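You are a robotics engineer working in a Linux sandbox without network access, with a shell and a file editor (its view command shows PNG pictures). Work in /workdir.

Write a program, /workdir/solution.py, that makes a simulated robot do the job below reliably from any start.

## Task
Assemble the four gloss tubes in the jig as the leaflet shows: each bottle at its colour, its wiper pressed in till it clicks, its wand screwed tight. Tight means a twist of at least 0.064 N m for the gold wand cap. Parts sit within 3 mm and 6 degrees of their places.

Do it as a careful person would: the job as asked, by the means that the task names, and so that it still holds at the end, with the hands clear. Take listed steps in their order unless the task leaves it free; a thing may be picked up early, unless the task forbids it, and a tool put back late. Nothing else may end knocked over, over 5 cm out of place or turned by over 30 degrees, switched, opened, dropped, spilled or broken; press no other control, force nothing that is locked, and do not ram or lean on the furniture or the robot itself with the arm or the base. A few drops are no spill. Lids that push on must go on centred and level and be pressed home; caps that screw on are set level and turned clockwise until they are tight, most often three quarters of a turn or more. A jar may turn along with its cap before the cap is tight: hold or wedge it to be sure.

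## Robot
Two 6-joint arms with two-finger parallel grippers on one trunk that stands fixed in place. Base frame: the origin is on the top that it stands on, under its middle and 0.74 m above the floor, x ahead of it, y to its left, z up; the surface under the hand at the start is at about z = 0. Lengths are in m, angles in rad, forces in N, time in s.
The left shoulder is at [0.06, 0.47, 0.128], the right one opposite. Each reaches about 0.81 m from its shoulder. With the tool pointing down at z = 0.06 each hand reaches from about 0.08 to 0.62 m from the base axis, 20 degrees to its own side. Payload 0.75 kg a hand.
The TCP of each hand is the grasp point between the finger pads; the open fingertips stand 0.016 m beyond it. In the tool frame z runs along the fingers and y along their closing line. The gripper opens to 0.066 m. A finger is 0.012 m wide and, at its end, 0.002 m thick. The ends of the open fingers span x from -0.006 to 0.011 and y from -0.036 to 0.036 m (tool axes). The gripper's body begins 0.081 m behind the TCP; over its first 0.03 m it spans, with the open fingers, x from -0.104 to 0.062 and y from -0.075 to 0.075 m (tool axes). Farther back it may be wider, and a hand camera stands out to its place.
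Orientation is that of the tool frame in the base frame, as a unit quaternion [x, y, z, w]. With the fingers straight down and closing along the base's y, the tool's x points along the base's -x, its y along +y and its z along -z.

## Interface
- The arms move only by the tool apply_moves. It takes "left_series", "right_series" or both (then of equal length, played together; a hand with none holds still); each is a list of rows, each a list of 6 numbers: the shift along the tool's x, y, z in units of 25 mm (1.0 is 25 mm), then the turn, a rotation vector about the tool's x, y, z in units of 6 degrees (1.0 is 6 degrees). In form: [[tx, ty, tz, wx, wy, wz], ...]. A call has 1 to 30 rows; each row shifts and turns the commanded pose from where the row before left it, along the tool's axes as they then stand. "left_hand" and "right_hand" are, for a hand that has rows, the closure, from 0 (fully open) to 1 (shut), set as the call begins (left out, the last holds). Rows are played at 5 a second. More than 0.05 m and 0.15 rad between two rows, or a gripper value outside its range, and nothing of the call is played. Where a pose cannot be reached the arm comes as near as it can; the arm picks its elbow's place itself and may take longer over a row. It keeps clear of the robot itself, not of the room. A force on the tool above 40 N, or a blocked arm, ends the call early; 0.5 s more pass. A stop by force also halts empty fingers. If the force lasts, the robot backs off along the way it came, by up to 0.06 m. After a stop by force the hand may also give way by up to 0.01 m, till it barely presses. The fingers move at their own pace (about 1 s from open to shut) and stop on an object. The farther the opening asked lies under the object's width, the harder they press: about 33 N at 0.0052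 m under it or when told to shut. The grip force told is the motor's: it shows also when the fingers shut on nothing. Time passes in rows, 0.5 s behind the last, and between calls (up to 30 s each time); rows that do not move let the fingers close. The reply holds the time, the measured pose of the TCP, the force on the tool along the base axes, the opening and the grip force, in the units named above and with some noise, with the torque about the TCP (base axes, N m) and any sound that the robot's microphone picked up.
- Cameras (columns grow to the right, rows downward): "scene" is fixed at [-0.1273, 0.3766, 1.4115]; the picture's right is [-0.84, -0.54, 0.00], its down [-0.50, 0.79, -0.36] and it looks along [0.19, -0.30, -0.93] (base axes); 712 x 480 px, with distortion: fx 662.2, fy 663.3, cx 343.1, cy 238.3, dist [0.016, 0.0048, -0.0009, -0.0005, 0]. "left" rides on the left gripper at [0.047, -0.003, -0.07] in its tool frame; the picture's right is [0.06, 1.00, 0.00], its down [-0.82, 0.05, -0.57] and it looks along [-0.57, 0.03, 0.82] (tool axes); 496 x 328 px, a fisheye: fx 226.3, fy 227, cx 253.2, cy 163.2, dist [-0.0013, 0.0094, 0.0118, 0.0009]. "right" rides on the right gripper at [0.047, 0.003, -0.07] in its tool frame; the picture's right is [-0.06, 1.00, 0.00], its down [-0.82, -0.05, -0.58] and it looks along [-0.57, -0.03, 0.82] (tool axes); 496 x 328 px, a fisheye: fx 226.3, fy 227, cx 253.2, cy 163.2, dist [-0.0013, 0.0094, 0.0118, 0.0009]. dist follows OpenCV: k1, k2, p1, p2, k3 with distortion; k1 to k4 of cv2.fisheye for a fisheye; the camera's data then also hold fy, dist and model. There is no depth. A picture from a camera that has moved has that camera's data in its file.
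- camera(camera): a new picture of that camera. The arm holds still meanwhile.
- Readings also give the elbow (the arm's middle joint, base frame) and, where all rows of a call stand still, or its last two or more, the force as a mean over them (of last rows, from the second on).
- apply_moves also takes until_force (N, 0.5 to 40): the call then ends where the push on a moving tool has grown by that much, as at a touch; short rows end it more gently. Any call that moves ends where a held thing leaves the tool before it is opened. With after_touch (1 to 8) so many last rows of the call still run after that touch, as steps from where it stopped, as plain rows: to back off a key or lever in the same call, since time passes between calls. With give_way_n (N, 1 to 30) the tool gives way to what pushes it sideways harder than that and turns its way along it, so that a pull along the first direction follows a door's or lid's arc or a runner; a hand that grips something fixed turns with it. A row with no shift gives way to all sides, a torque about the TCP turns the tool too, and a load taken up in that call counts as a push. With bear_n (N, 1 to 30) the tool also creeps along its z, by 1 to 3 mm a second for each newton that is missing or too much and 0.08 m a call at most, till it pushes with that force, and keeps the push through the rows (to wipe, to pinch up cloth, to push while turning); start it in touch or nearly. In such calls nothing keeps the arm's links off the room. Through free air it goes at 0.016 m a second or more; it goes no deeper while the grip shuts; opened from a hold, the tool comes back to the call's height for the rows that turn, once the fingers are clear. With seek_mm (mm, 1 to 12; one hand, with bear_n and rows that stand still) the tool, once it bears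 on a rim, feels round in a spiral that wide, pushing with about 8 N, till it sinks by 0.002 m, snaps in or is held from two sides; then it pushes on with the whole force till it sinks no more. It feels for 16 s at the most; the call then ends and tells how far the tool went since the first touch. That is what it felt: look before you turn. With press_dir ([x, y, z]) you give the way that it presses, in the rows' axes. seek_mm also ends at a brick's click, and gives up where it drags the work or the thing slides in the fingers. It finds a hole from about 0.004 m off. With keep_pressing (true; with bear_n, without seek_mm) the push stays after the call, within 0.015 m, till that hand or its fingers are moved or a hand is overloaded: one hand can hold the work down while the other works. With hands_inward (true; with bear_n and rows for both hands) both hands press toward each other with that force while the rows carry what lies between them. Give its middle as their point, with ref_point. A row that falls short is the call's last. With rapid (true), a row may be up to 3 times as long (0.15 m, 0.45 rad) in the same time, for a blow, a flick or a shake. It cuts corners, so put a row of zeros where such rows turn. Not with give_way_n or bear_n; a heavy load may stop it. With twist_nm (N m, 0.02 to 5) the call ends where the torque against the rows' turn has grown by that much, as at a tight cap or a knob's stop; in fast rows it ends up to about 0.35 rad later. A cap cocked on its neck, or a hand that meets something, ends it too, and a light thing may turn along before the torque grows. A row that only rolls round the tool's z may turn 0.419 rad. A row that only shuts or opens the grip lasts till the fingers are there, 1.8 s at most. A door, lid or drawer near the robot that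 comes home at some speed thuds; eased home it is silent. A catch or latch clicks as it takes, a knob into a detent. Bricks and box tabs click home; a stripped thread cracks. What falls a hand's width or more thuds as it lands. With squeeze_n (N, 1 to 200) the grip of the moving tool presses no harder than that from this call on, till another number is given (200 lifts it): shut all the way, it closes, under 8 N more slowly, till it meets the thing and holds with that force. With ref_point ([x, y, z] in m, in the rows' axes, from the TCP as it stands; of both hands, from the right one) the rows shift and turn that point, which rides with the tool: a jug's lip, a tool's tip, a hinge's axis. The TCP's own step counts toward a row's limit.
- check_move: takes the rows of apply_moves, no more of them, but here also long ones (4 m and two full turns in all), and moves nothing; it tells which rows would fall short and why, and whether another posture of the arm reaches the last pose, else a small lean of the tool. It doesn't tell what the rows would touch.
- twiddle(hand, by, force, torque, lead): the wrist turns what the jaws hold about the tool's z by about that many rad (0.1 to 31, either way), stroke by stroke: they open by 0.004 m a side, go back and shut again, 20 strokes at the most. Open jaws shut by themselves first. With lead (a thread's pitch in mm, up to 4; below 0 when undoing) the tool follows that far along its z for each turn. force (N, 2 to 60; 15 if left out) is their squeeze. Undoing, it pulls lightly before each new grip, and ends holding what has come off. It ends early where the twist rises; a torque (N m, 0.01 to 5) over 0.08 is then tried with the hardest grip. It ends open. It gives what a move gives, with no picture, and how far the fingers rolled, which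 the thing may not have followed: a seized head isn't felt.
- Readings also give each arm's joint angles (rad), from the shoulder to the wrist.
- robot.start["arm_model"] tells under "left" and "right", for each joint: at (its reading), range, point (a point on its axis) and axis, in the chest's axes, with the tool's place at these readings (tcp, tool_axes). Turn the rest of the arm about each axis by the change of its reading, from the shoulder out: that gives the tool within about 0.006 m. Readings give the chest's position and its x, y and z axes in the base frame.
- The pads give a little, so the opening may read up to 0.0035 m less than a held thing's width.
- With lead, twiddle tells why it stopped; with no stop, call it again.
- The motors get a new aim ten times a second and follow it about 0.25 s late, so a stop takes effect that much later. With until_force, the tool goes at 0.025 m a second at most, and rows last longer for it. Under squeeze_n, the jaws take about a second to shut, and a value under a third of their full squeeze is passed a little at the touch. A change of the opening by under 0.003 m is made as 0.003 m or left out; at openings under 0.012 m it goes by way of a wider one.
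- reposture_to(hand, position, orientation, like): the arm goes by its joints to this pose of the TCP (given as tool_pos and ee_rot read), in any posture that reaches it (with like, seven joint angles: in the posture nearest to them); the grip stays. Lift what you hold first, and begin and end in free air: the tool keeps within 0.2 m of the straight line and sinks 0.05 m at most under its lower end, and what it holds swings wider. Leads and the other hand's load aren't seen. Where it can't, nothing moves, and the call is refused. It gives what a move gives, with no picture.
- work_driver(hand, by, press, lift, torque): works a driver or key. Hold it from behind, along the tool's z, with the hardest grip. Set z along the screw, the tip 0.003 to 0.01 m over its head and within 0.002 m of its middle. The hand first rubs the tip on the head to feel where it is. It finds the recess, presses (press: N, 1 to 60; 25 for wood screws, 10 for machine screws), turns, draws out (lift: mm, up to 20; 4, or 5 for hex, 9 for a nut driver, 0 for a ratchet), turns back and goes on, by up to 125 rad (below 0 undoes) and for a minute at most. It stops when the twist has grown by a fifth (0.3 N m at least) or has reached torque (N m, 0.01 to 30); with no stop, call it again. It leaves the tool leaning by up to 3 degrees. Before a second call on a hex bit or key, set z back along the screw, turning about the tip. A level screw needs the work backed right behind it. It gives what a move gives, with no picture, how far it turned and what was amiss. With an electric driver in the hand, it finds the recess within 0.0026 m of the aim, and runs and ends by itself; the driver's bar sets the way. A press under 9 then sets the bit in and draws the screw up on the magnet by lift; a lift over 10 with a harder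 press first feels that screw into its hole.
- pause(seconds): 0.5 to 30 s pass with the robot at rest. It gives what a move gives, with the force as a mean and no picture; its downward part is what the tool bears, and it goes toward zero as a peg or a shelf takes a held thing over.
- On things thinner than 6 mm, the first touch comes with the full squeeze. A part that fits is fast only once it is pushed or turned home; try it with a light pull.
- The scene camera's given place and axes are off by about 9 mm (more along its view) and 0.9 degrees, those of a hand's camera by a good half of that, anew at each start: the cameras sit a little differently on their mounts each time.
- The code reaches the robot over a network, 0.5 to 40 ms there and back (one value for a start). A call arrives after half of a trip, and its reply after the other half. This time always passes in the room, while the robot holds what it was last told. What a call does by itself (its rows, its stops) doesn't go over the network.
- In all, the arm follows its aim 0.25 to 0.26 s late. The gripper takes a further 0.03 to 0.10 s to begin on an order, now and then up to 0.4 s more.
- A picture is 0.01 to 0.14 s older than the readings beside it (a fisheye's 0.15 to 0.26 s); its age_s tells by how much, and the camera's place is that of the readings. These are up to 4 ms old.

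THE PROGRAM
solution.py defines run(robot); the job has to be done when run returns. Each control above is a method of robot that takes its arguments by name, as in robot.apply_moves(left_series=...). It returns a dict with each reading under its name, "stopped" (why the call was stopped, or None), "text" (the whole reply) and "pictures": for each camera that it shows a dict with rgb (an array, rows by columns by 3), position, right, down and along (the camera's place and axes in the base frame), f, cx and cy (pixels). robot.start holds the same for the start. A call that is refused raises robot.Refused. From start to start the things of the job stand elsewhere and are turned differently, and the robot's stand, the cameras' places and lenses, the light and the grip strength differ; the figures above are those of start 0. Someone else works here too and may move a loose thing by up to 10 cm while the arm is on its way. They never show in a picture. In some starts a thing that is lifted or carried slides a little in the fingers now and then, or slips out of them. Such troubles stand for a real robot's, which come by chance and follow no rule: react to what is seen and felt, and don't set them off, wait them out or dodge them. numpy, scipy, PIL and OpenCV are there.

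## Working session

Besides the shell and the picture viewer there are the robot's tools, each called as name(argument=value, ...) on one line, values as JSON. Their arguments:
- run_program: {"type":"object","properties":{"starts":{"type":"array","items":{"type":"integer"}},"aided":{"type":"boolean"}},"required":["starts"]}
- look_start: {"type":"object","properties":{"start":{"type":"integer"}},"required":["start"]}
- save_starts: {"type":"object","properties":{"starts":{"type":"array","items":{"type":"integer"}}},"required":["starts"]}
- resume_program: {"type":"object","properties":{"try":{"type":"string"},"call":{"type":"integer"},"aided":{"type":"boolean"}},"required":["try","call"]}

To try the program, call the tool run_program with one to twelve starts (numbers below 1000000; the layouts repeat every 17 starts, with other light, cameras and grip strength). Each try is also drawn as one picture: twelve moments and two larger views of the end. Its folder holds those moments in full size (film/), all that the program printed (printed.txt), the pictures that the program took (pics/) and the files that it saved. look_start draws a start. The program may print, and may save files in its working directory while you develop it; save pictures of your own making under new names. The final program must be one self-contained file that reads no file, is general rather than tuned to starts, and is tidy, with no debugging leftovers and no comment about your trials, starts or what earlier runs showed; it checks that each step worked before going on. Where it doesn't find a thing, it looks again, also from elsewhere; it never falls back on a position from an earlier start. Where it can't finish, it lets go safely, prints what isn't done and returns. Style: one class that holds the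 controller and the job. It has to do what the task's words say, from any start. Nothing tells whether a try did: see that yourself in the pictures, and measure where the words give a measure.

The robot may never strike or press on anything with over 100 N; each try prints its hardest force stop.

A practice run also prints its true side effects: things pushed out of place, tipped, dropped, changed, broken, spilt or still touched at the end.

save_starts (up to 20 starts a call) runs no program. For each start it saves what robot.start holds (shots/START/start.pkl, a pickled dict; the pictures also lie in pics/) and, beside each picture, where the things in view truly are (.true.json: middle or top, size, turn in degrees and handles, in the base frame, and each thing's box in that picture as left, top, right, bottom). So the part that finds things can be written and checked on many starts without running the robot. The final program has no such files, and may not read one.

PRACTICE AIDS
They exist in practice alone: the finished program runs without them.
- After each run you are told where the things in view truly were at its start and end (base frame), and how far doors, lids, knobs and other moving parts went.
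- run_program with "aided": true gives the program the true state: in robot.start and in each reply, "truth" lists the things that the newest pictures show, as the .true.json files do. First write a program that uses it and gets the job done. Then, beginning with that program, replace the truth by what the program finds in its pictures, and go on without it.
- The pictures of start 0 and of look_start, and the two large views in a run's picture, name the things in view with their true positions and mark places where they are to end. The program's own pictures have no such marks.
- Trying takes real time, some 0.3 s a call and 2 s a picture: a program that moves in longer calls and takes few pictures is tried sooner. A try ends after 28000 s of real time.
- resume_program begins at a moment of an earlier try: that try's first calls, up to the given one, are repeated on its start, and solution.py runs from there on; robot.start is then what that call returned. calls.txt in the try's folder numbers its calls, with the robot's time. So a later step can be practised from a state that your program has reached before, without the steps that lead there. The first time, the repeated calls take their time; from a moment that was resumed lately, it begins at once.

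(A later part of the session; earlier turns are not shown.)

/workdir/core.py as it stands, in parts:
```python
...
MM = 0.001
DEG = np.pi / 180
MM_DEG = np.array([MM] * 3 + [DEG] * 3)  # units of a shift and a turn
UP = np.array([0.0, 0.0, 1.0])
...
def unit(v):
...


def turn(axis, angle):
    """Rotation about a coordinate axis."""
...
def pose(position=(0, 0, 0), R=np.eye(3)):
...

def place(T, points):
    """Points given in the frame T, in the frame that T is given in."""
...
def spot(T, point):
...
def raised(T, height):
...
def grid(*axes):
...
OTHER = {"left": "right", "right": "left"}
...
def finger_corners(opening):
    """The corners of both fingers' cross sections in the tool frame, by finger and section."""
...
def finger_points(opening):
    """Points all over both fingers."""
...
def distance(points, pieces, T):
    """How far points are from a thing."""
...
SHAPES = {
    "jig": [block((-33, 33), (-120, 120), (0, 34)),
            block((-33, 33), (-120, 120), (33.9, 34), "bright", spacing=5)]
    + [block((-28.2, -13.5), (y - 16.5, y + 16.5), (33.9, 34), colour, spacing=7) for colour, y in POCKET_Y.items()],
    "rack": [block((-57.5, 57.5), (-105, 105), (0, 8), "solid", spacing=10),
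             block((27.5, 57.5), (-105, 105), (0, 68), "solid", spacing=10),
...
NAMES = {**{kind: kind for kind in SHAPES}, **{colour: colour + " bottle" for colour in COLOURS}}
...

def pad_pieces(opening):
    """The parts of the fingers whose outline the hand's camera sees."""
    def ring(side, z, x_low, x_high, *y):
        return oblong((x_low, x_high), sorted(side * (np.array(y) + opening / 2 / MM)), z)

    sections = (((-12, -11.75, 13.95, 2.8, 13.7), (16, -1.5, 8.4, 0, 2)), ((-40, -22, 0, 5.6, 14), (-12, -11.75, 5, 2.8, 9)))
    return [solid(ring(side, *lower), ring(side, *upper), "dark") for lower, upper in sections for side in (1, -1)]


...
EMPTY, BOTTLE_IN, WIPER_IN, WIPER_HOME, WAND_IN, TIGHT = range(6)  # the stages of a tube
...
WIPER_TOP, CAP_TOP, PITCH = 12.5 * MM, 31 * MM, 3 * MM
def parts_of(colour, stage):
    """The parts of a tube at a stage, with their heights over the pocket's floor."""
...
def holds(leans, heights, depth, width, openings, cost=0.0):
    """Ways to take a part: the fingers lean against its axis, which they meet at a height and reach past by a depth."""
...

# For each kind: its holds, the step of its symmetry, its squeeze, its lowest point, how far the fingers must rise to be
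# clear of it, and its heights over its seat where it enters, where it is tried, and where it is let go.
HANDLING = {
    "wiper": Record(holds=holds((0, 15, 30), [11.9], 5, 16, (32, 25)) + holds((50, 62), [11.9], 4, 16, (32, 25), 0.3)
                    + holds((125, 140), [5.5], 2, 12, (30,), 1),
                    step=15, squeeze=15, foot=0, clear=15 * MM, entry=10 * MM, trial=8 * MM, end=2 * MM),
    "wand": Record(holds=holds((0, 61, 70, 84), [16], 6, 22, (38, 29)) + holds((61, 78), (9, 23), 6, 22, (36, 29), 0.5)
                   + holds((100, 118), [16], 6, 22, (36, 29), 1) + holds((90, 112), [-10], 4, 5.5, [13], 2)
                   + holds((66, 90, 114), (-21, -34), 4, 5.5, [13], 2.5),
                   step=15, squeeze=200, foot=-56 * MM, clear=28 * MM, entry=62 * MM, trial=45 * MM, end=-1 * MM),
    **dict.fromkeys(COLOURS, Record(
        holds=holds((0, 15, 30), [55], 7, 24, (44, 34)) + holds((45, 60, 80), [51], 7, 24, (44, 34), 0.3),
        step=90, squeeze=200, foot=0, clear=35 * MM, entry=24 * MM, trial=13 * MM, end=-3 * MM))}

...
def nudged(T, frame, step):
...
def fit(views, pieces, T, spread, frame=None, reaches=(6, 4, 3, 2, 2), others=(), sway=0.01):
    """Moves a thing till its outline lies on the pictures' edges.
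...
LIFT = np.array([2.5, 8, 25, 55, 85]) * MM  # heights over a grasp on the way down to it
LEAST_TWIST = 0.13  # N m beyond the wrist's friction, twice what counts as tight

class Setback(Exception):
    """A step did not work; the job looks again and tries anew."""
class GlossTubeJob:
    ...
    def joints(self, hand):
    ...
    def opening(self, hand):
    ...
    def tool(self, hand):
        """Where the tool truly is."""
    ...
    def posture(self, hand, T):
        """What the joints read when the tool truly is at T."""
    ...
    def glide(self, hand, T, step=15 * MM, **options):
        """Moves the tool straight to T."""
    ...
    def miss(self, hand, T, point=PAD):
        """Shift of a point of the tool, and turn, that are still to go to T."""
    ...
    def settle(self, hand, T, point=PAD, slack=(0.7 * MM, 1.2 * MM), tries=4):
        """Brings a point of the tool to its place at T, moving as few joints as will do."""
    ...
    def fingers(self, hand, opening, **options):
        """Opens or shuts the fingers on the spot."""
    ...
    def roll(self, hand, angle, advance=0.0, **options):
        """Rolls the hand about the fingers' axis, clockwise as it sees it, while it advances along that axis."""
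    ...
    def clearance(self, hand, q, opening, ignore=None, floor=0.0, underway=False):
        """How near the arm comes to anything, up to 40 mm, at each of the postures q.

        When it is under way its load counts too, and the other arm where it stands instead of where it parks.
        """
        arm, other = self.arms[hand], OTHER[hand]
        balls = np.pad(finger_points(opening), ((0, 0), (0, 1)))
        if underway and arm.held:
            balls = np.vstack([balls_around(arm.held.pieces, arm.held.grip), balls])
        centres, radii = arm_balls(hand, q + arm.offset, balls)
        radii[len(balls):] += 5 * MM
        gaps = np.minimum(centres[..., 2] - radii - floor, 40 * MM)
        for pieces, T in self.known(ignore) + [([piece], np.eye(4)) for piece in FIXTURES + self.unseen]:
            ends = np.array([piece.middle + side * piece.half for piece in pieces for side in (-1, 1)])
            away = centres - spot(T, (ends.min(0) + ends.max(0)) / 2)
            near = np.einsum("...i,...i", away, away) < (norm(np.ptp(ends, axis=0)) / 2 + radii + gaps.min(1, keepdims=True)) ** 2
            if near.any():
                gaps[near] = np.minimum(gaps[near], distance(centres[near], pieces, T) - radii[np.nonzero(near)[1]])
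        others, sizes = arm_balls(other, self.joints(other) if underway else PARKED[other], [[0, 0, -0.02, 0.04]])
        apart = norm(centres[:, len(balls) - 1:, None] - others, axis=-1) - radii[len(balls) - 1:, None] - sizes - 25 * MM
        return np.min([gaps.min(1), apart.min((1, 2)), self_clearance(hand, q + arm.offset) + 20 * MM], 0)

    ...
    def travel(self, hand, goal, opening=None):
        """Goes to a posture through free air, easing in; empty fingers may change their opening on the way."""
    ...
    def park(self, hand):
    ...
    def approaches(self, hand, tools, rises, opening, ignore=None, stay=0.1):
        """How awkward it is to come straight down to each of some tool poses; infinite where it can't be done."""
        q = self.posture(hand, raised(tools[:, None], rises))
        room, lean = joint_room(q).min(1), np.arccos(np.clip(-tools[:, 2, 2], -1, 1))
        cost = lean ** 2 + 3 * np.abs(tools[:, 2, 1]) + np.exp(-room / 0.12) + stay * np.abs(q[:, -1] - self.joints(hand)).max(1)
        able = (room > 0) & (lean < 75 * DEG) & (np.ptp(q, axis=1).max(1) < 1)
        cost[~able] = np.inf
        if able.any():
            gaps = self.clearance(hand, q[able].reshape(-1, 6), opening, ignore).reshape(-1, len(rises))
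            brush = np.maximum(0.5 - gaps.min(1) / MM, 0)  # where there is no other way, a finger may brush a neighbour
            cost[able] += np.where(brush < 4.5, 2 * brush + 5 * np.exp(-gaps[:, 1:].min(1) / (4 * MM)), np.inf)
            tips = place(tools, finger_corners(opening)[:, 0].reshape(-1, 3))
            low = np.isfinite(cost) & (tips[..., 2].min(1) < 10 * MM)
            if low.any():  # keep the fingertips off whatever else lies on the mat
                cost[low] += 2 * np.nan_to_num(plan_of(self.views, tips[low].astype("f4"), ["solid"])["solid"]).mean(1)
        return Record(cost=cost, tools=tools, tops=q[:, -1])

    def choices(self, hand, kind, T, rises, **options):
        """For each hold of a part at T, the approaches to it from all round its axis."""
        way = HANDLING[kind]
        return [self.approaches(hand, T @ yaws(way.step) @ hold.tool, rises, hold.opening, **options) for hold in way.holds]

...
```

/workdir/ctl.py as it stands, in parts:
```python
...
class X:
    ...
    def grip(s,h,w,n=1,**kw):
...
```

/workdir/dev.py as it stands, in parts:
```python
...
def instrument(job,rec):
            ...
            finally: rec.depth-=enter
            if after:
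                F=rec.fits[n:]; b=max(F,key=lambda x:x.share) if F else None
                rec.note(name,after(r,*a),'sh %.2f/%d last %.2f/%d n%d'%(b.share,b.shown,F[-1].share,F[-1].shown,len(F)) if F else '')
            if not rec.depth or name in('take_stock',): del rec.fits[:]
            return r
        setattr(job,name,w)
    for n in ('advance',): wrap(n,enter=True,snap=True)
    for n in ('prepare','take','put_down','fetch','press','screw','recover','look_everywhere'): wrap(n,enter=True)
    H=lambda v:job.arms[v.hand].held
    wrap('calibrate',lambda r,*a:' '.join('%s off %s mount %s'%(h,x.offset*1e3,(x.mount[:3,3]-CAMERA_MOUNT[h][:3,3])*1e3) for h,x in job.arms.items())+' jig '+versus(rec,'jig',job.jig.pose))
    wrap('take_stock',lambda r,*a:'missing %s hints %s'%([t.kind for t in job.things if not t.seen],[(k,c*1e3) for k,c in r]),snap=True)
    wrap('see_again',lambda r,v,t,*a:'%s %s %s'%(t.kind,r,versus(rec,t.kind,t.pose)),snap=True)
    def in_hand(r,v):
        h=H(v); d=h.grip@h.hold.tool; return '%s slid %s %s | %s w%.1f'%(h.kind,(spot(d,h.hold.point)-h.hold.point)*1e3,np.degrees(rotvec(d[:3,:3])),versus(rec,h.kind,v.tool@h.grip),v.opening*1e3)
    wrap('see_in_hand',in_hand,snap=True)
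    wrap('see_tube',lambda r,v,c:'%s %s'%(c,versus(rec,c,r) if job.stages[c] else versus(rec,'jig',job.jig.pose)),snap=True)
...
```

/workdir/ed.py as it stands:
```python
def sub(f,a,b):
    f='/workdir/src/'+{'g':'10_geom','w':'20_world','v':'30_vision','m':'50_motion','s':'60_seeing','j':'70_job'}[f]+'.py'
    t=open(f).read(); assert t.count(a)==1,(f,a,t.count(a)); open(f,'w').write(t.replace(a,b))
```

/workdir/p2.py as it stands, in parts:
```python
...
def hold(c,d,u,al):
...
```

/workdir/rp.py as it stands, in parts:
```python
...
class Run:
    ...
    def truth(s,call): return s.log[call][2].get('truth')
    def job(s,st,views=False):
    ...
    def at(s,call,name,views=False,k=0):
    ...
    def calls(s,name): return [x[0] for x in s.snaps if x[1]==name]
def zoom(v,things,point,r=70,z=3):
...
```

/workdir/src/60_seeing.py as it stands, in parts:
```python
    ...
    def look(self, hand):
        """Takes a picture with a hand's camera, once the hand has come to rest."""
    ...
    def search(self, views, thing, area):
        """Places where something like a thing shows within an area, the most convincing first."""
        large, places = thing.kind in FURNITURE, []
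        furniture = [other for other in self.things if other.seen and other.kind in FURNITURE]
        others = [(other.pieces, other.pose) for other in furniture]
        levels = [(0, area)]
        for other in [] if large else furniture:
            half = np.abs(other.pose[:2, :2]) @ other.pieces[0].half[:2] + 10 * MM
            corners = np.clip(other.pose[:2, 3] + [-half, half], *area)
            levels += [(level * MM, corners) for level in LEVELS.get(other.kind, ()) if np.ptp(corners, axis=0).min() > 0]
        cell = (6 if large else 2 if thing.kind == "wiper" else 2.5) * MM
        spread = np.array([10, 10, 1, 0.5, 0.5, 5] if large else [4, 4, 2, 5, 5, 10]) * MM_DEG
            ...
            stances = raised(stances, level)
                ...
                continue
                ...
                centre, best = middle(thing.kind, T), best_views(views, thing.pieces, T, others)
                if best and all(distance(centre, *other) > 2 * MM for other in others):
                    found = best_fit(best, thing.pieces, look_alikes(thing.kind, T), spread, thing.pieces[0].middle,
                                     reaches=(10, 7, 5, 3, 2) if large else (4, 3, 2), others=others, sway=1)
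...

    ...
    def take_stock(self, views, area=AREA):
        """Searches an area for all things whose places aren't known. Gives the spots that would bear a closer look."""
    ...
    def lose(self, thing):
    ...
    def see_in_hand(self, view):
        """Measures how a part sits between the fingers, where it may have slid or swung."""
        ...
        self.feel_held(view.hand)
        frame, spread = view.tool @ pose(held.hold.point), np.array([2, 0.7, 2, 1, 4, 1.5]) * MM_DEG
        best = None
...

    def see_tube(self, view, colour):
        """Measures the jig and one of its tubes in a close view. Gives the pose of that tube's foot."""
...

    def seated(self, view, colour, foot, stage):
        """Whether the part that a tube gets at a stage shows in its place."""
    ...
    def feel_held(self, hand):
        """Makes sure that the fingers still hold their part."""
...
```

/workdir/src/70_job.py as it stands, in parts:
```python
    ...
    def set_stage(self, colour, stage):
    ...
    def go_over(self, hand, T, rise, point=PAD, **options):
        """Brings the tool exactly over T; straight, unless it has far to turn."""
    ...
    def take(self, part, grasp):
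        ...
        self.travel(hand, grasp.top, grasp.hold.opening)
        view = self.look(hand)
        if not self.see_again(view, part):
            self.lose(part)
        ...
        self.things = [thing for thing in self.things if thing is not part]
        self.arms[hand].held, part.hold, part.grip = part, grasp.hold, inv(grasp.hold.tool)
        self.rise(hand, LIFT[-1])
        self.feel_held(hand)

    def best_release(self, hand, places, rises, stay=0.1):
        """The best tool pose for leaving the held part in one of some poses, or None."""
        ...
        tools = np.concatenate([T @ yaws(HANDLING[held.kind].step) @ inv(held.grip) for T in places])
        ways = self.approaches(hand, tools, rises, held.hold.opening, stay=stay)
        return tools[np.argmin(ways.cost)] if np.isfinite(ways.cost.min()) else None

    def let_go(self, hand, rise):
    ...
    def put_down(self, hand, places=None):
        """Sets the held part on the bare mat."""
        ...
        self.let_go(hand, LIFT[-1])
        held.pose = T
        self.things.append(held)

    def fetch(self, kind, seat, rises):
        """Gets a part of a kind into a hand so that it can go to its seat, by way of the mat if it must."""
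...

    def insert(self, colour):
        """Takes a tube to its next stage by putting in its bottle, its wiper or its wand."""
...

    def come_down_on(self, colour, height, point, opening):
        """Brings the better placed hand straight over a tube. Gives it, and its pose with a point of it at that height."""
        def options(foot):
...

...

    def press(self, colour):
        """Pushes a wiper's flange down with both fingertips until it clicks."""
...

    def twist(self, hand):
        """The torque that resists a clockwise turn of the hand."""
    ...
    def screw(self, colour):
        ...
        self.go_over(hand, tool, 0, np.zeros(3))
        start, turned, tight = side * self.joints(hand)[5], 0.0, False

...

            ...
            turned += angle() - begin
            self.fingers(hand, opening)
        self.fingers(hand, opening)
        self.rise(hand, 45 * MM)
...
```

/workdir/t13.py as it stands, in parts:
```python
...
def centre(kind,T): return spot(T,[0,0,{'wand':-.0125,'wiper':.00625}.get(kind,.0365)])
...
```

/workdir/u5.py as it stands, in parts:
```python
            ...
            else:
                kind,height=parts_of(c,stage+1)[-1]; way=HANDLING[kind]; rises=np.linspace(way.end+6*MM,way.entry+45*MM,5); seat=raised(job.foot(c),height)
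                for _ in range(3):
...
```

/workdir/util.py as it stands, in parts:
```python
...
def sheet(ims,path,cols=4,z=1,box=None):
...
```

View /workdir/viz/a.png

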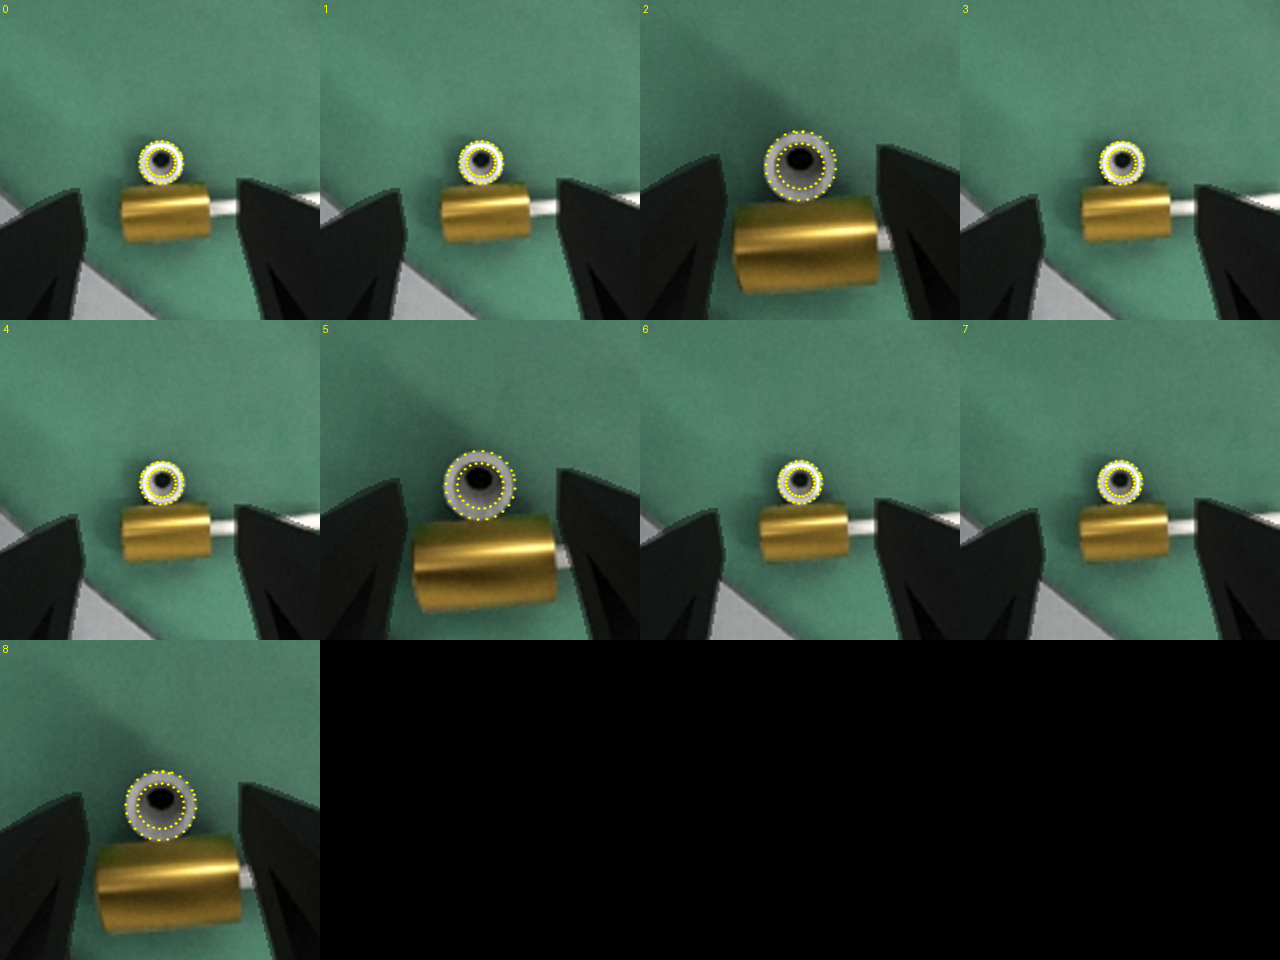

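```bash
cd /workdir; cat > v8.py <<'E'
from rp import *
ims=[]
for name in ('012_start0','012_start3','012_start5'):
  R=Run(name)
  for c in R.calls('see_in_hand'):
    job,(v,)=R.at(c,'see_in_hand'); h=job.arms[v.hand].held
    if norm(h.grip@h.hold.tool-np.eye(4))>1e-6: continue
    T=v.tool@h.grip
    key={'wand':'wand cap','wiper':'wiper'}.get(h.kind,h.kind); cz={'wand':-.0125,'wiper':.00625}.get(h.kind,.0365)
    t=min((t for t in R.truth(c) if key in t['name']),key=lambda t:norm(t['centre']-spot(T,[0,0,cz])))
    J=[t for t in R.truth(c) if 'jig' in t['name']]
    d=spot(T,[0,0,cz])-t['centre']; 
    if J: d-=(spot(job.jig.pose,[0,0,.017])-J[0]['centre'])*[1,1,0]
    frame=v.tool@pose(h.hold.point); f=fit([v],h.pieces,T,np.array([2,.7,2,1,2,1.5])*MM_DEG,frame,(8,5,3,2,2))
    print(name[-6:],c,h.kind,'a%.0f'%np.degrees(np.arccos(-h.hold.tool[2,2])),'nominal err (tool)',v.tool[:3,:3].T@d*1e3,'tilt %.0f/%.0f'%(np.degrees(np.arccos(T[2,2])),t['tilt']),'sh %.2f/%d'%(f.share,f.shown),'fit err',v.tool[:3,:3].T@(d+spot(f.pose,[0,0,cz])-spot(T,[0,0,cz]))*1e3,'tilt %.0f'%np.degrees(np.arccos(f.pose[2,2])))
    if h.kind=='wand': ims.append(zoom(v,[(h.pieces,T)],spot(T,[0,0,0]),75,2))
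util.sheet(ims,'viz/a.png',cols=5)
E
OMP_NUM_THREADS=1 timeout 550 python3 v8.py
```

```text
start0 111 purple a15 nominal err (tool) [-2.3 -0.2  5.6] tilt 0/1 sh 0.70/111 fit err [-1.8 -0.1  0.8] tilt 4
start0 166 orange a15 nominal err (tool) [ 0.1 -0.2  1.4] tilt 0/0 sh 0.58/111 fit err [-0.5  0.2  1.4] tilt 1
start0 214 red a0 nominal err (tool) [-1.   0.   1.9] tilt 0/0 sh 0.76/105 fit err [-1.7  0.   0.4] tilt 1
start0 240 pink a0 nominal err (tool) [-0.9  0.6  2.1] tilt 1/0 sh 0.80/104 fit err [-0.9  0.6  0.9] tilt 0
start0 274 purple a30 nominal err (tool) [-0.8  0.1 -0.1] tilt 1/0 sh 0.56/62 fit err [-0.7  0.2 -0.4] tilt 0
start0 303 wiper a0 nominal err (tool) [-0.8 -0.3  0.5] tilt 0/0 sh 0.32/45 fit err [-1.1 -0.3  0.3] tilt 0
start0 337 wiper a0 nominal err (tool) [-0.1 -0.  -0.1] tilt 0/1 sh 0.42/45 fit err [-0.5  0.1  0. ] tilt 0
start0 367 wiper a30 nominal err (tool) [ 1.5  0.6 -0.3] tilt 1/3 sh 0.37/32 fit err [ 0.7  0.7 -1.1] tilt 1
start0 415 wiper a30 nominal err (tool) [-0.5  0.9  0.7] tilt 1/1 sh 0.34/34 fit err [-0.3  1.   0.7] tilt 1
start0 436 wiper a0 nominal err (tool) [-0.7  0.5  2.2] tilt 1/1 sh 0.33/46 fit err [-0.4  0.3  1.7] tilt 1
start0 546 wand a61 nominal err (tool) [0.7 0.5 1.5] tilt 1/2 sh 0.79/101 fit err [-0.4  0.5  0.4] tilt 1
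start0 579 wand a70 nominal err (tool) [0.9 0.7 0.9] tilt 1/1 sh 0.89/110 fit err [-0.3  0.9  0.7] tilt 1
start0 612 wand a84 nominal err (tool) [-0.1  0.1 -0.4] tilt 89/91 sh 0.81/119 fit err [ 1.   0.3 -0.6] tilt 90
start0 637 wand a61 nominal err (tool) [0.8 1.4 0.2] tilt 1/0 sh 0.88/101 fit err [0.6 0.9 0.4] tilt 0
start0 664 wand a90 nominal err (tool) [ 0.2  0.3 -0.5] tilt 90/91 sh 0.72/78 fit err [ 0.3  0.3 -0.8] tilt 90
start0 689 wand a70 nominal err (tool) [-0.5  0.5  2.5] tilt 0/1 sh 0.90/110 fit err [-0.5  0.3  0.5] tilt 1
start3 108 purple a0 nominal err (tool) [0.4 0.1 1.7] tilt 0/1 sh 0.72/108 fit err [-0.9  0.1  0.4] tilt 1
start3 151 orange a0 nominal err (tool) [ 2.9 -0.4  1.3] tilt 0/1 sh 0.71/107 fit err [-0.2 -0.3  0.3] tilt 1
start3 185 red a0 nominal err (tool) [-0.8 -0.   1. ] tilt 1/1 sh 0.84/110 fit err [-0.9  0.1  0.2] tilt 1
start3 220 pink a0 nominal err (tool) [ 1.4 -0.2  1. ] tilt 0/1 sh 0.68/108 fit err [-0.2 -0.1  0.1] tilt 1
start3 258 wiper a0 nominal err (tool) [-0.9 -0.   1. ] tilt 1/2 sh 0.36/46 fit err [-0.5  0.4  0.4] tilt 0
start3 306 wiper a0 nominal err (tool) [ 0.4 -0.1  0.3] tilt 1/0 sh 0.35/43 fit err [ 0.7 -0.2  0.3] tilt 0
start3 337 wiper a30 nominal err (tool) [-1.7  0.3  0.2] tilt 1/1 sh 0.29/31 fit err [-0.4  0.4  0.7] tilt 1
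start3 371 wiper a30 nominal err (tool) [-0.6  0.6  0.7] tilt 1/0 sh 0.35/32 fit err [0.1 0.6 0.8] tilt 1
start3 462 wand a0 nominal err (tool) [-1.2  0.5  0.5] tilt 0/1 sh 0.55/99 fit err [0.7 0.9 2. ] tilt 4
start3 498 wand a61 nominal err (tool) [ 0.  -0.1  1.3] tilt 1/1 sh 0.80/97 fit err [-1.1 -0.1 -0.2] tilt 2
start3 529 wand a70 nominal err (tool) [2.  0.2 1.2] tilt 0/2 sh 0.49/104 fit err [-0.1 -0.  -1.5] tilt 1
start3 557 wand a61 nominal err (tool) [-0.1 -0.8  1.7] tilt 0/0 sh 0.59/100 fit err [-0.9  0.6  0.7] tilt 3
start3 592 wand a61 nominal err (tool) [-1.3 -0.5 -1.2] tilt 0/1 sh 0.92/97 fit err [-1.3 -0.8 -0.4] tilt 2
start5 127 purple a15 nominal err (tool) [ 2.4 -0.2 -0.7] tilt 1/1 sh 0.73/116 fit err [ 1.7 -0.1  0.6] tilt 0
start5 158 orange a0 nominal err (tool) [ 2.3  0.2 -0.4] tilt 0/0 sh 0.73/111 fit err [0.9 0.2 0.5] tilt 0
start5 216 red a0 nominal err (tool) [ 0.9 -1.2  1.4] tilt 1/1 sh 0.79/110 fit err [-0.5 -0.7  1.2] tilt 2
start5 246 pink a0 nominal err (tool) [-1.1 -0.4  1.6] tilt 0/0 sh 0.72/111 fit err [-1.8 -0.4  2.1] tilt 1
start5 276 wiper a0 nominal err (tool) [ 0.  -0.1  1.1] tilt 1/1 sh 0.36/46 fit err [-0.3 -0.1  0.8] tilt 0
start5 310 wiper a0 nominal err (tool) [-1.  -0.   0.7] tilt 0/1 sh 0.35/50 fit err [-1.1  0.1 -0.1] tilt 0
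start5 341 wiper a15 nominal err (tool) [-0.9  0.   0. ] tilt 1/0 sh 0.37/41 fit err [-1.4  0.2 -1. ] tilt 1
start5 419 wiper a15 nominal err (tool) [ 1.3 -1.6  1.4] tilt 1/1 sh 0.40/38 fit err [ 0.2 -1.4  0.2] tilt 1
start5 508 wand a61 nominal err (tool) [-0.6 -1.3  1.4] tilt 0/0 sh 0.57/101 fit err [-2.6 -1.4 -0.6] tilt 1
start5 548 wand a61 nominal err (tool) [-0.4 -0.4  1.9] tilt 0/1 sh 0.70/94 fit err [-0.9 -0.1  0.1] tilt 1
start5 577 wand a78 nominal err (tool) [-0.6 -1.1  1. ] tilt 90/90 sh 0.93/107 fit err [-1.  -1.5 -1.1] tilt 90
start5 606 wand a70 nominal err (tool) [-0.8 -0.2 -0.1] tilt 1/2 sh 0.93/110 fit err [-1.7 -0.4 -0.5] tilt 2
start5 646 wand a90 nominal err (tool) [-1.1  1.6  2.2] tilt 90/90 sh 0.85/107 fit err [ 0.8  1.6 -1.1] tilt 89
start5 671 wand a70 nominal err (tool) [-1.6 -0.3  1.3] tilt 2/2 sh 0.90/110 fit err [-2.1 -0.3 -0.4] tilt 2
```

View /workdir/viz/a.png

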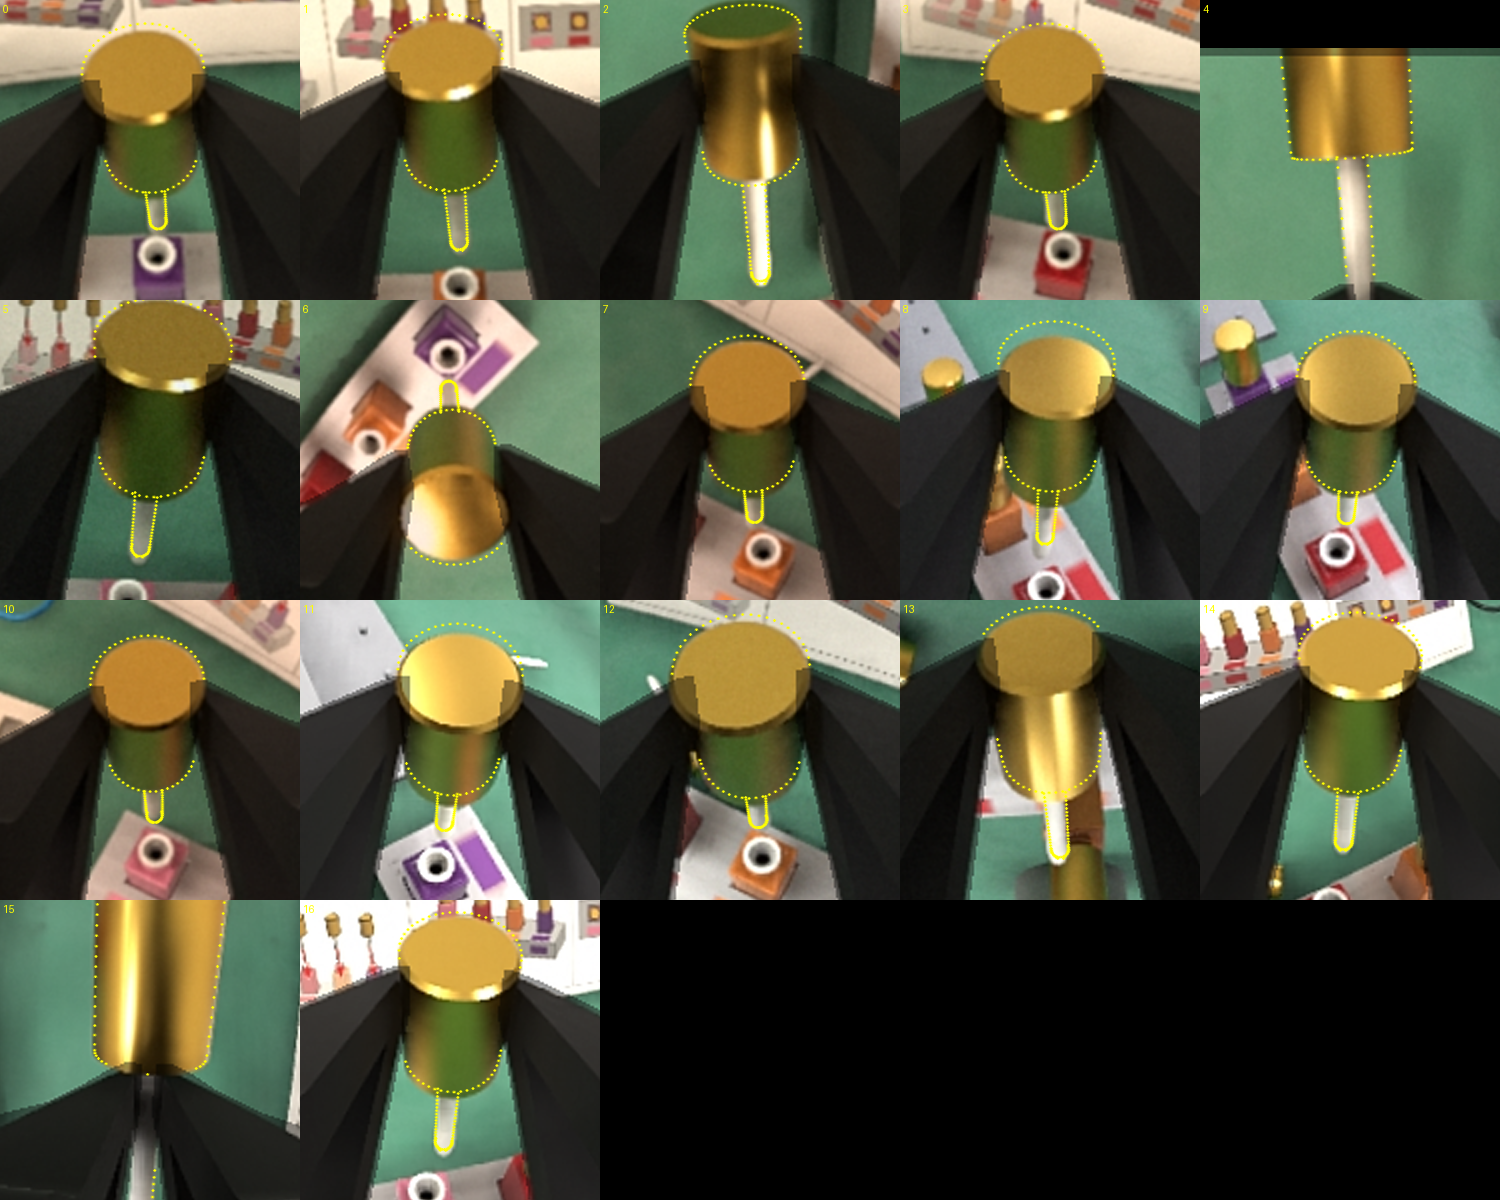

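```bash
cd /workdir; python3 - <<'E'
from ed import sub
# closed fingers
sub('m','balls = np.pad(finger_points(opening), ((0, 0), (0, 1)))','balls = np.pad(np.vstack([finger_points(width) for width in np.atleast_1d(opening)]), ((0, 0), (0, 1)))')
sub('m','finger_corners(opening)[:, 0].reshape(-1, 3))','finger_corners(np.max(opening))[:, 0].reshape(-1, 3))')
sub('m','rises, hold.opening, **options) for hold in way.holds]','rises, (hold.opening, hold.width), **options)\n                for hold in way.holds]')
sub('j','ways = self.approaches(hand, tools, rises, held.hold.opening, stay=stay)','ways = self.approaches(hand, tools, rises, (held.hold.opening, held.hold.width), stay=stay)')
# levels
sub('s','''                if best and all(distance(centre, *other) > 2 * MM for other in others):
''','''                if best and rests_on(centre, level, others):
''')
sub('w','''def pad_pieces(opening):''','''def rests_on(centre, level, furniture):
    """Whether a thing with its middle here can rest at a level: borne by the mat or by furniture, and not buried in it."""
    def gap(height):
        return min((distance(np.r_[centre[:2], height], *thing) for thing in furniture), default=np.inf)

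    return gap(centre[2]) > 2 * MM and (gap(level - 2 * MM) < MM if level else gap(4 * MM) > -3 * MM)


def pad_pieces(opening):''')
# holds and handling
sub('w','''# For each kind: its holds, the step of its symmetry, its squeeze, its lowest point, how far the fingers must rise to be
# clear of it, and its heights over its seat where it enters, where it is tried, and where it is let go.''',
'''# For each kind: its holds, the step of its symmetry, its squeeze, its lowest point, how far the fingers must rise to be
# clear of it, and its heights over its seat: where it enters, where it is felt on the way down, where it may be let go.''')
sub('w','entry=10 * MM, trial=8 * MM, end=2 * MM)','entry=10 * MM, way_in=np.array([5, 1]) * MM, home=6.5 * MM)')
sub('w','entry=62 * MM, trial=45 * MM, end=-1 * MM)','entry=62 * MM,\n                   way_in=np.array([56, 50, 36, 20, 8, -1]) * MM, home=10 * MM)')
sub('w','entry=24 * MM, trial=13 * MM, end=-3 * MM)','entry=24 * MM, way_in=np.array([18, 12, 4, -3]) * MM, home=8 * MM)')
sub('w','holds((0, 15, 30), [55], 7, 24, (44, 34)) + holds((45, 60, 80), [51], 7, 24, (44, 34), 0.3)','holds((0, -14), [55], 7, 24, (44, 34)) + holds([28], [55], 7, 24, (44, 34), 0.2)\n        + holds((45, 60, 80), [51], 7, 24, (44, 34), 0.4)')
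# in hand
t=open('src/60_seeing.py').read()
i=t.index('        frame, spread = view.tool @ pose(held.hold.point)'); j=t.index('    def see_tube')
t=t[:i]+'''        frame, spread = view.tool @ pose(held.hold.point), np.array([2, 0.7, 2, 1, 2, 1.5]) * MM_DEG

        def fitted(x, z, swing):
            T = nudged(view.tool @ held.grip, frame, np.array([x, 0, z, 0, swing, 0]) * MM_DEG)
            return fit([view], held.pieces, T, spread, frame, (7, 5, 3, 2, 2))

        found = fitted(0, 0, 0)
        if found.share < 0.47 and held.kind != "wiper":  # a wiper in the hand's shadow is too dim for a wider search
            other = max(itertools.starmap(fitted, grid((0, -5, 5), (0, -5, 5), (0, -10, 10, -22, 22))), key=lambda other: other.share)
            found = other if other.share > max(found.share + 0.2, 0.55) else found
        if found.share > 0.25:
            held.grip = inv(view.tool) @ found.pose

'''+t[j:]
open('src/60_seeing.py','w').write(t)

t=open('src/70_job.py').read()
i=t.index('    def insert(self'); j=t.index('    def come_down_on')
t=t[:i]+'''    def lower(self, hand, tool, way):
        """Feels the held part down to its seat; where it lands on the rim, it tries a little to each side."""
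        tip = spot(self.arms[hand].held.grip, way.foot * UP)
        ahead = unit(tool[:3, 0] * [1, 1, 0])
        for shift in [0 * UP, *(2.5 * MM * turn(Z, np.array([0, 180, 60, 240, 120, 300]) * DEG) @ ahead)]:
            T = pose(shift) @ tool
            self.go_over(hand, T, way.entry + 4 * MM, tip)
            for rise in way.way_in:
                moving = self.glide(hand, raised(T, rise), step=6 * MM, learn=False)
                self.feel_held(hand)
                height = -self.miss(hand, T, tip)[2]
                if not moving or height > rise + 3.5 * MM:
                    break
            if height < way.home:
                return True
            self.rise(hand, way.entry + 5 * MM - height)
        return False

    def insert(self, colour):
        """Takes a tube to its next stage by putting in its bottle, its wiper or its wand."""
        stage = self.stages[colour] + 1
        kind, height = parts_of(colour, stage)[-1]
        way, seat = HANDLING[kind], raised(self.foot(colour), height)
        rises = np.linspace(way.way_in[-1] + 7 * MM, way.entry + 45 * MM, 5)
        for hand, arm in self.arms.items():
            if arm.held and (arm.held.kind != kind or arm.held.doubts or self.best_release(hand, [seat], rises) is None):
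                self.put_down(hand)
        hand = next((hand for hand, arm in self.arms.items() if arm.held), None)
        if hand is None:
            self.fetch(kind, seat, rises)
            return
        held = self.arms[hand].held
        self.park(OTHER[hand])
        self.travel(hand, self.posture(hand, raised(self.best_release(hand, [seat], rises), rises[-1])))
        for looks in range(4):
            view = self.look(hand)
            self.see_in_hand(view)
            seat = self.see_tube(view, colour) @ pose(height * UP)
            tool = self.best_release(hand, [seat], rises, stay=3)
            if tool is None:
                held.doubts += 1
                raise Setback("the %s has slid in the fingers" % NAMES[kind])
            tip = spot(held.grip, way.foot * UP)
            if looks and norm(self.miss(hand, tool, tip)[:2]) < 3 * MM:
                break
            self.go_over(hand, tool, way.entry + 10 * MM, tip, slack=(1.5 * MM, 2 * MM))
        clicks = self.clicks
        if not self.lower(hand, tool, way):
            held.doubts += 1
            raise Setback("the %s doesn't go in" % NAMES[kind])
        self.let_go(hand, way.clear + 20 * MM)
        self.set_stage(colour, WIPER_HOME if kind == "wiper" and self.clicks > clicks else stage)
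        self.check_tube(self.look(hand), colour)

    def check_tube(self, view, colour):
        """Makes sure that a tube's last part is in its place. Gives the pose of the tube's foot."""
        foot, stage = self.see_tube(view, colour), self.stages[colour]
        if not self.seated(view, colour, foot, stage):
            kind = parts_of(colour, stage)[-1][0]
            self.set_stage(colour, {"wiper": BOTTLE_IN, "wand": WIPER_HOME}.get(kind, EMPTY))
            self.things.append(Record(kind=kind, pieces=SHAPES[kind], pose=foot, seen=False, doubts=0))
            self.lose(self.things[-1])
        return foot

'''+t[j:]
i=t.index('        view = self.look(hand)\n        foot, stage = self.see_tube(view, colour), self.stages[colour]'); j=t.index('    def press(')
t=t[:i]+'''        self.go_over(hand, options(self.check_tube(self.look(hand), colour))[i], 20 * MM, point, slack=(1.5 * MM, 2 * MM))
        return hand, options(self.see_tube(self.look(hand), colour))[i]

'''+t[j:]
i=t.index('        start, turned, tight = side'); j=t.index('        self.fingers(hand, opening)\n        self.rise(hand, 45 * MM)')
t=t[:i]+'''        start, turned, tight, friction = side * self.joints(hand)[5], 0.0, False, []

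        def angle():
            return side * self.joints(hand)[5] - start

        while not tight and turned < 7 * np.pi and last - first > 0.8:
            self.fingers(hand, opening)
            self.roll(hand, first - angle())
            for _ in range(2):
                self.roll(hand, 0.05)
                friction.append(self.twist(hand))
            self.settle(hand, tool @ pose(min(turned / (2 * np.pi), 2) * PITCH * UP, turn(Z, angle())), np.zeros(3), (MM, 1.5 * MM), 3)
            self.fingers(hand, 0, squeeze_n=22)  # so lightly that the fingers slip before the thread can strip
            twists = np.zeros(3)
            while not tight and angle() < last - 0.1 and 17 * MM < self.opening(hand) < 24 * MM:
                step = 0.1 if twists.max() > TIGHT_TWIST else min(last - angle(), 0.33)
                self.roll(hand, step, step * PITCH / (2 * np.pi))
                turned += step
                twists = np.r_[twists[1:], self.twist(hand) - np.mean(friction)]
                tight = twists.min() > TIGHT_TWIST and twists.mean() > 1.6 * TIGHT_TWIST
            if not 17 * MM < self.opening(hand) < 24 * MM:
                break
'''+t[j:]
t=t.replace('''        self.arms[hand].held, part.hold, part.grip = part, grasp.hold, inv(grasp.hold.tool)
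''','''        self.arms[hand].held, part.hold, part.grip, part.doubts = part, grasp.hold, inv(grasp.hold.tool), 0
''')
t=t.replace('''        held.pose = T
''','''        held.pose, held.doubts = T, 0
''')
open('src/70_job.py','w').write(t)
sub('m','LEAST_TWIST = 0.13  # N m beyond the wrist\'s friction, twice what counts as tight','TIGHT_TWIST = 0.064  # N m')
E
sed -i "s/    for n in ('prepare','take','put_down','fetch','press','screw','recover','look_everywhere')/    for n in ('prepare','take','put_down','fetch','press','screw','recover','look_everywhere','lower')/" dev.py
./build.sh; sed -i 's/way.end+6\*MM/way.way_in[-1]+7*MM/' u5.py; (OMP_NUM_THREADS=1 C=9 timeout 550 python3 u5.py 22 20 > viz/u5a.txt 2>&1 &) ; cat > v9.py <<'E'
from rp import *
from u1 import truth_pose
for name in ('012_start0','012_start5'):
    R=Run(name); job,_=R.at(94,'take_stock',views=True); job.take_stock(job.views)
    print([(t.kind,round(t.pose[2,3]*1e3) if t.seen else None) for t in job.things[4:]])
E
OMP_NUM_THREADS=1 timeout 550 python3 v9.py; cat viz/u5a.txt
```

```text
[('purple', 6), ('orange', 0), ('red', 0), ('pink', 6), ('wiper', 0), ('wand', 11), ('wiper', 0), ('wand', 11), ('wiper', 0), ('wand', 11), ('wiper', 6), ('wand', 11)]
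[('purple', 6), ('orange', 6), ('red', 6), ('pink', 0), ('wiper', 0), ('wand', 11), ('wiper', 0), ('wand', 11), ('wiper', 8), ('wand', 11), ('wiper', 0), ('wand', 11)]
22 | l0.5 l0.3 l0.3 l0.1 | r0.5 r0.6 r0.8 r3.3 | | r2.4 r3.6 r2.8 RELAY[304.   0.] l3.2 l4.0 RELAY[324. 280.] l3.0 | 67s
```

```bash
cd /workdir && ls && wc -l src/* solution.py && cat build.sh
```

```text
an1.py
an2.py
an3.py
an4.py
build.sh
calib.pkl
cam.py
core.py
ctl.py
data.py
dev.py
dev_old.py
e2.py
e3.py
e4.py
ed.py
explib.py
fake.py
finger.pkl
fingerfit.py
fk2.py
j0.py
jigfit.py
kin.py
mk.sh
p1.py
p2.py
p3.py
pics
rp.py
runs
s1.py
shots
solution.py
src
src_old
start0
t1.py
t10.py
t11.py
t12.py
t13.py
t14.py
t15.py
t2.py
t3.py
t4.py
t5.py
t6.py
t7.py
t8.py
t9.py
truth.py
u1.py
u2.py
u3.py
u4.py
u5.py
u6.py
u7.py
u8.py
util.py
v1.py
v2.py
v3.py
v4.py
v5.py
v6.py
v7.py
v8.py
v9.py
viz
vz.py
    23 src/00_head.py
   169 src/10_geom.py
   182 src/20_world.py
   266 src/30_vision.py
   296 src/50_motion.py
   209 src/60_seeing.py
   338 src/70_job.py
  1483 solution.py
  2966 total
#!/bin/bash
cd /workdir; cat src/*.py > core.py
if [ -n "$1" ]; then cat core.py dev.py "$@" > solution.py; else cp core.py solution.py; fi
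```

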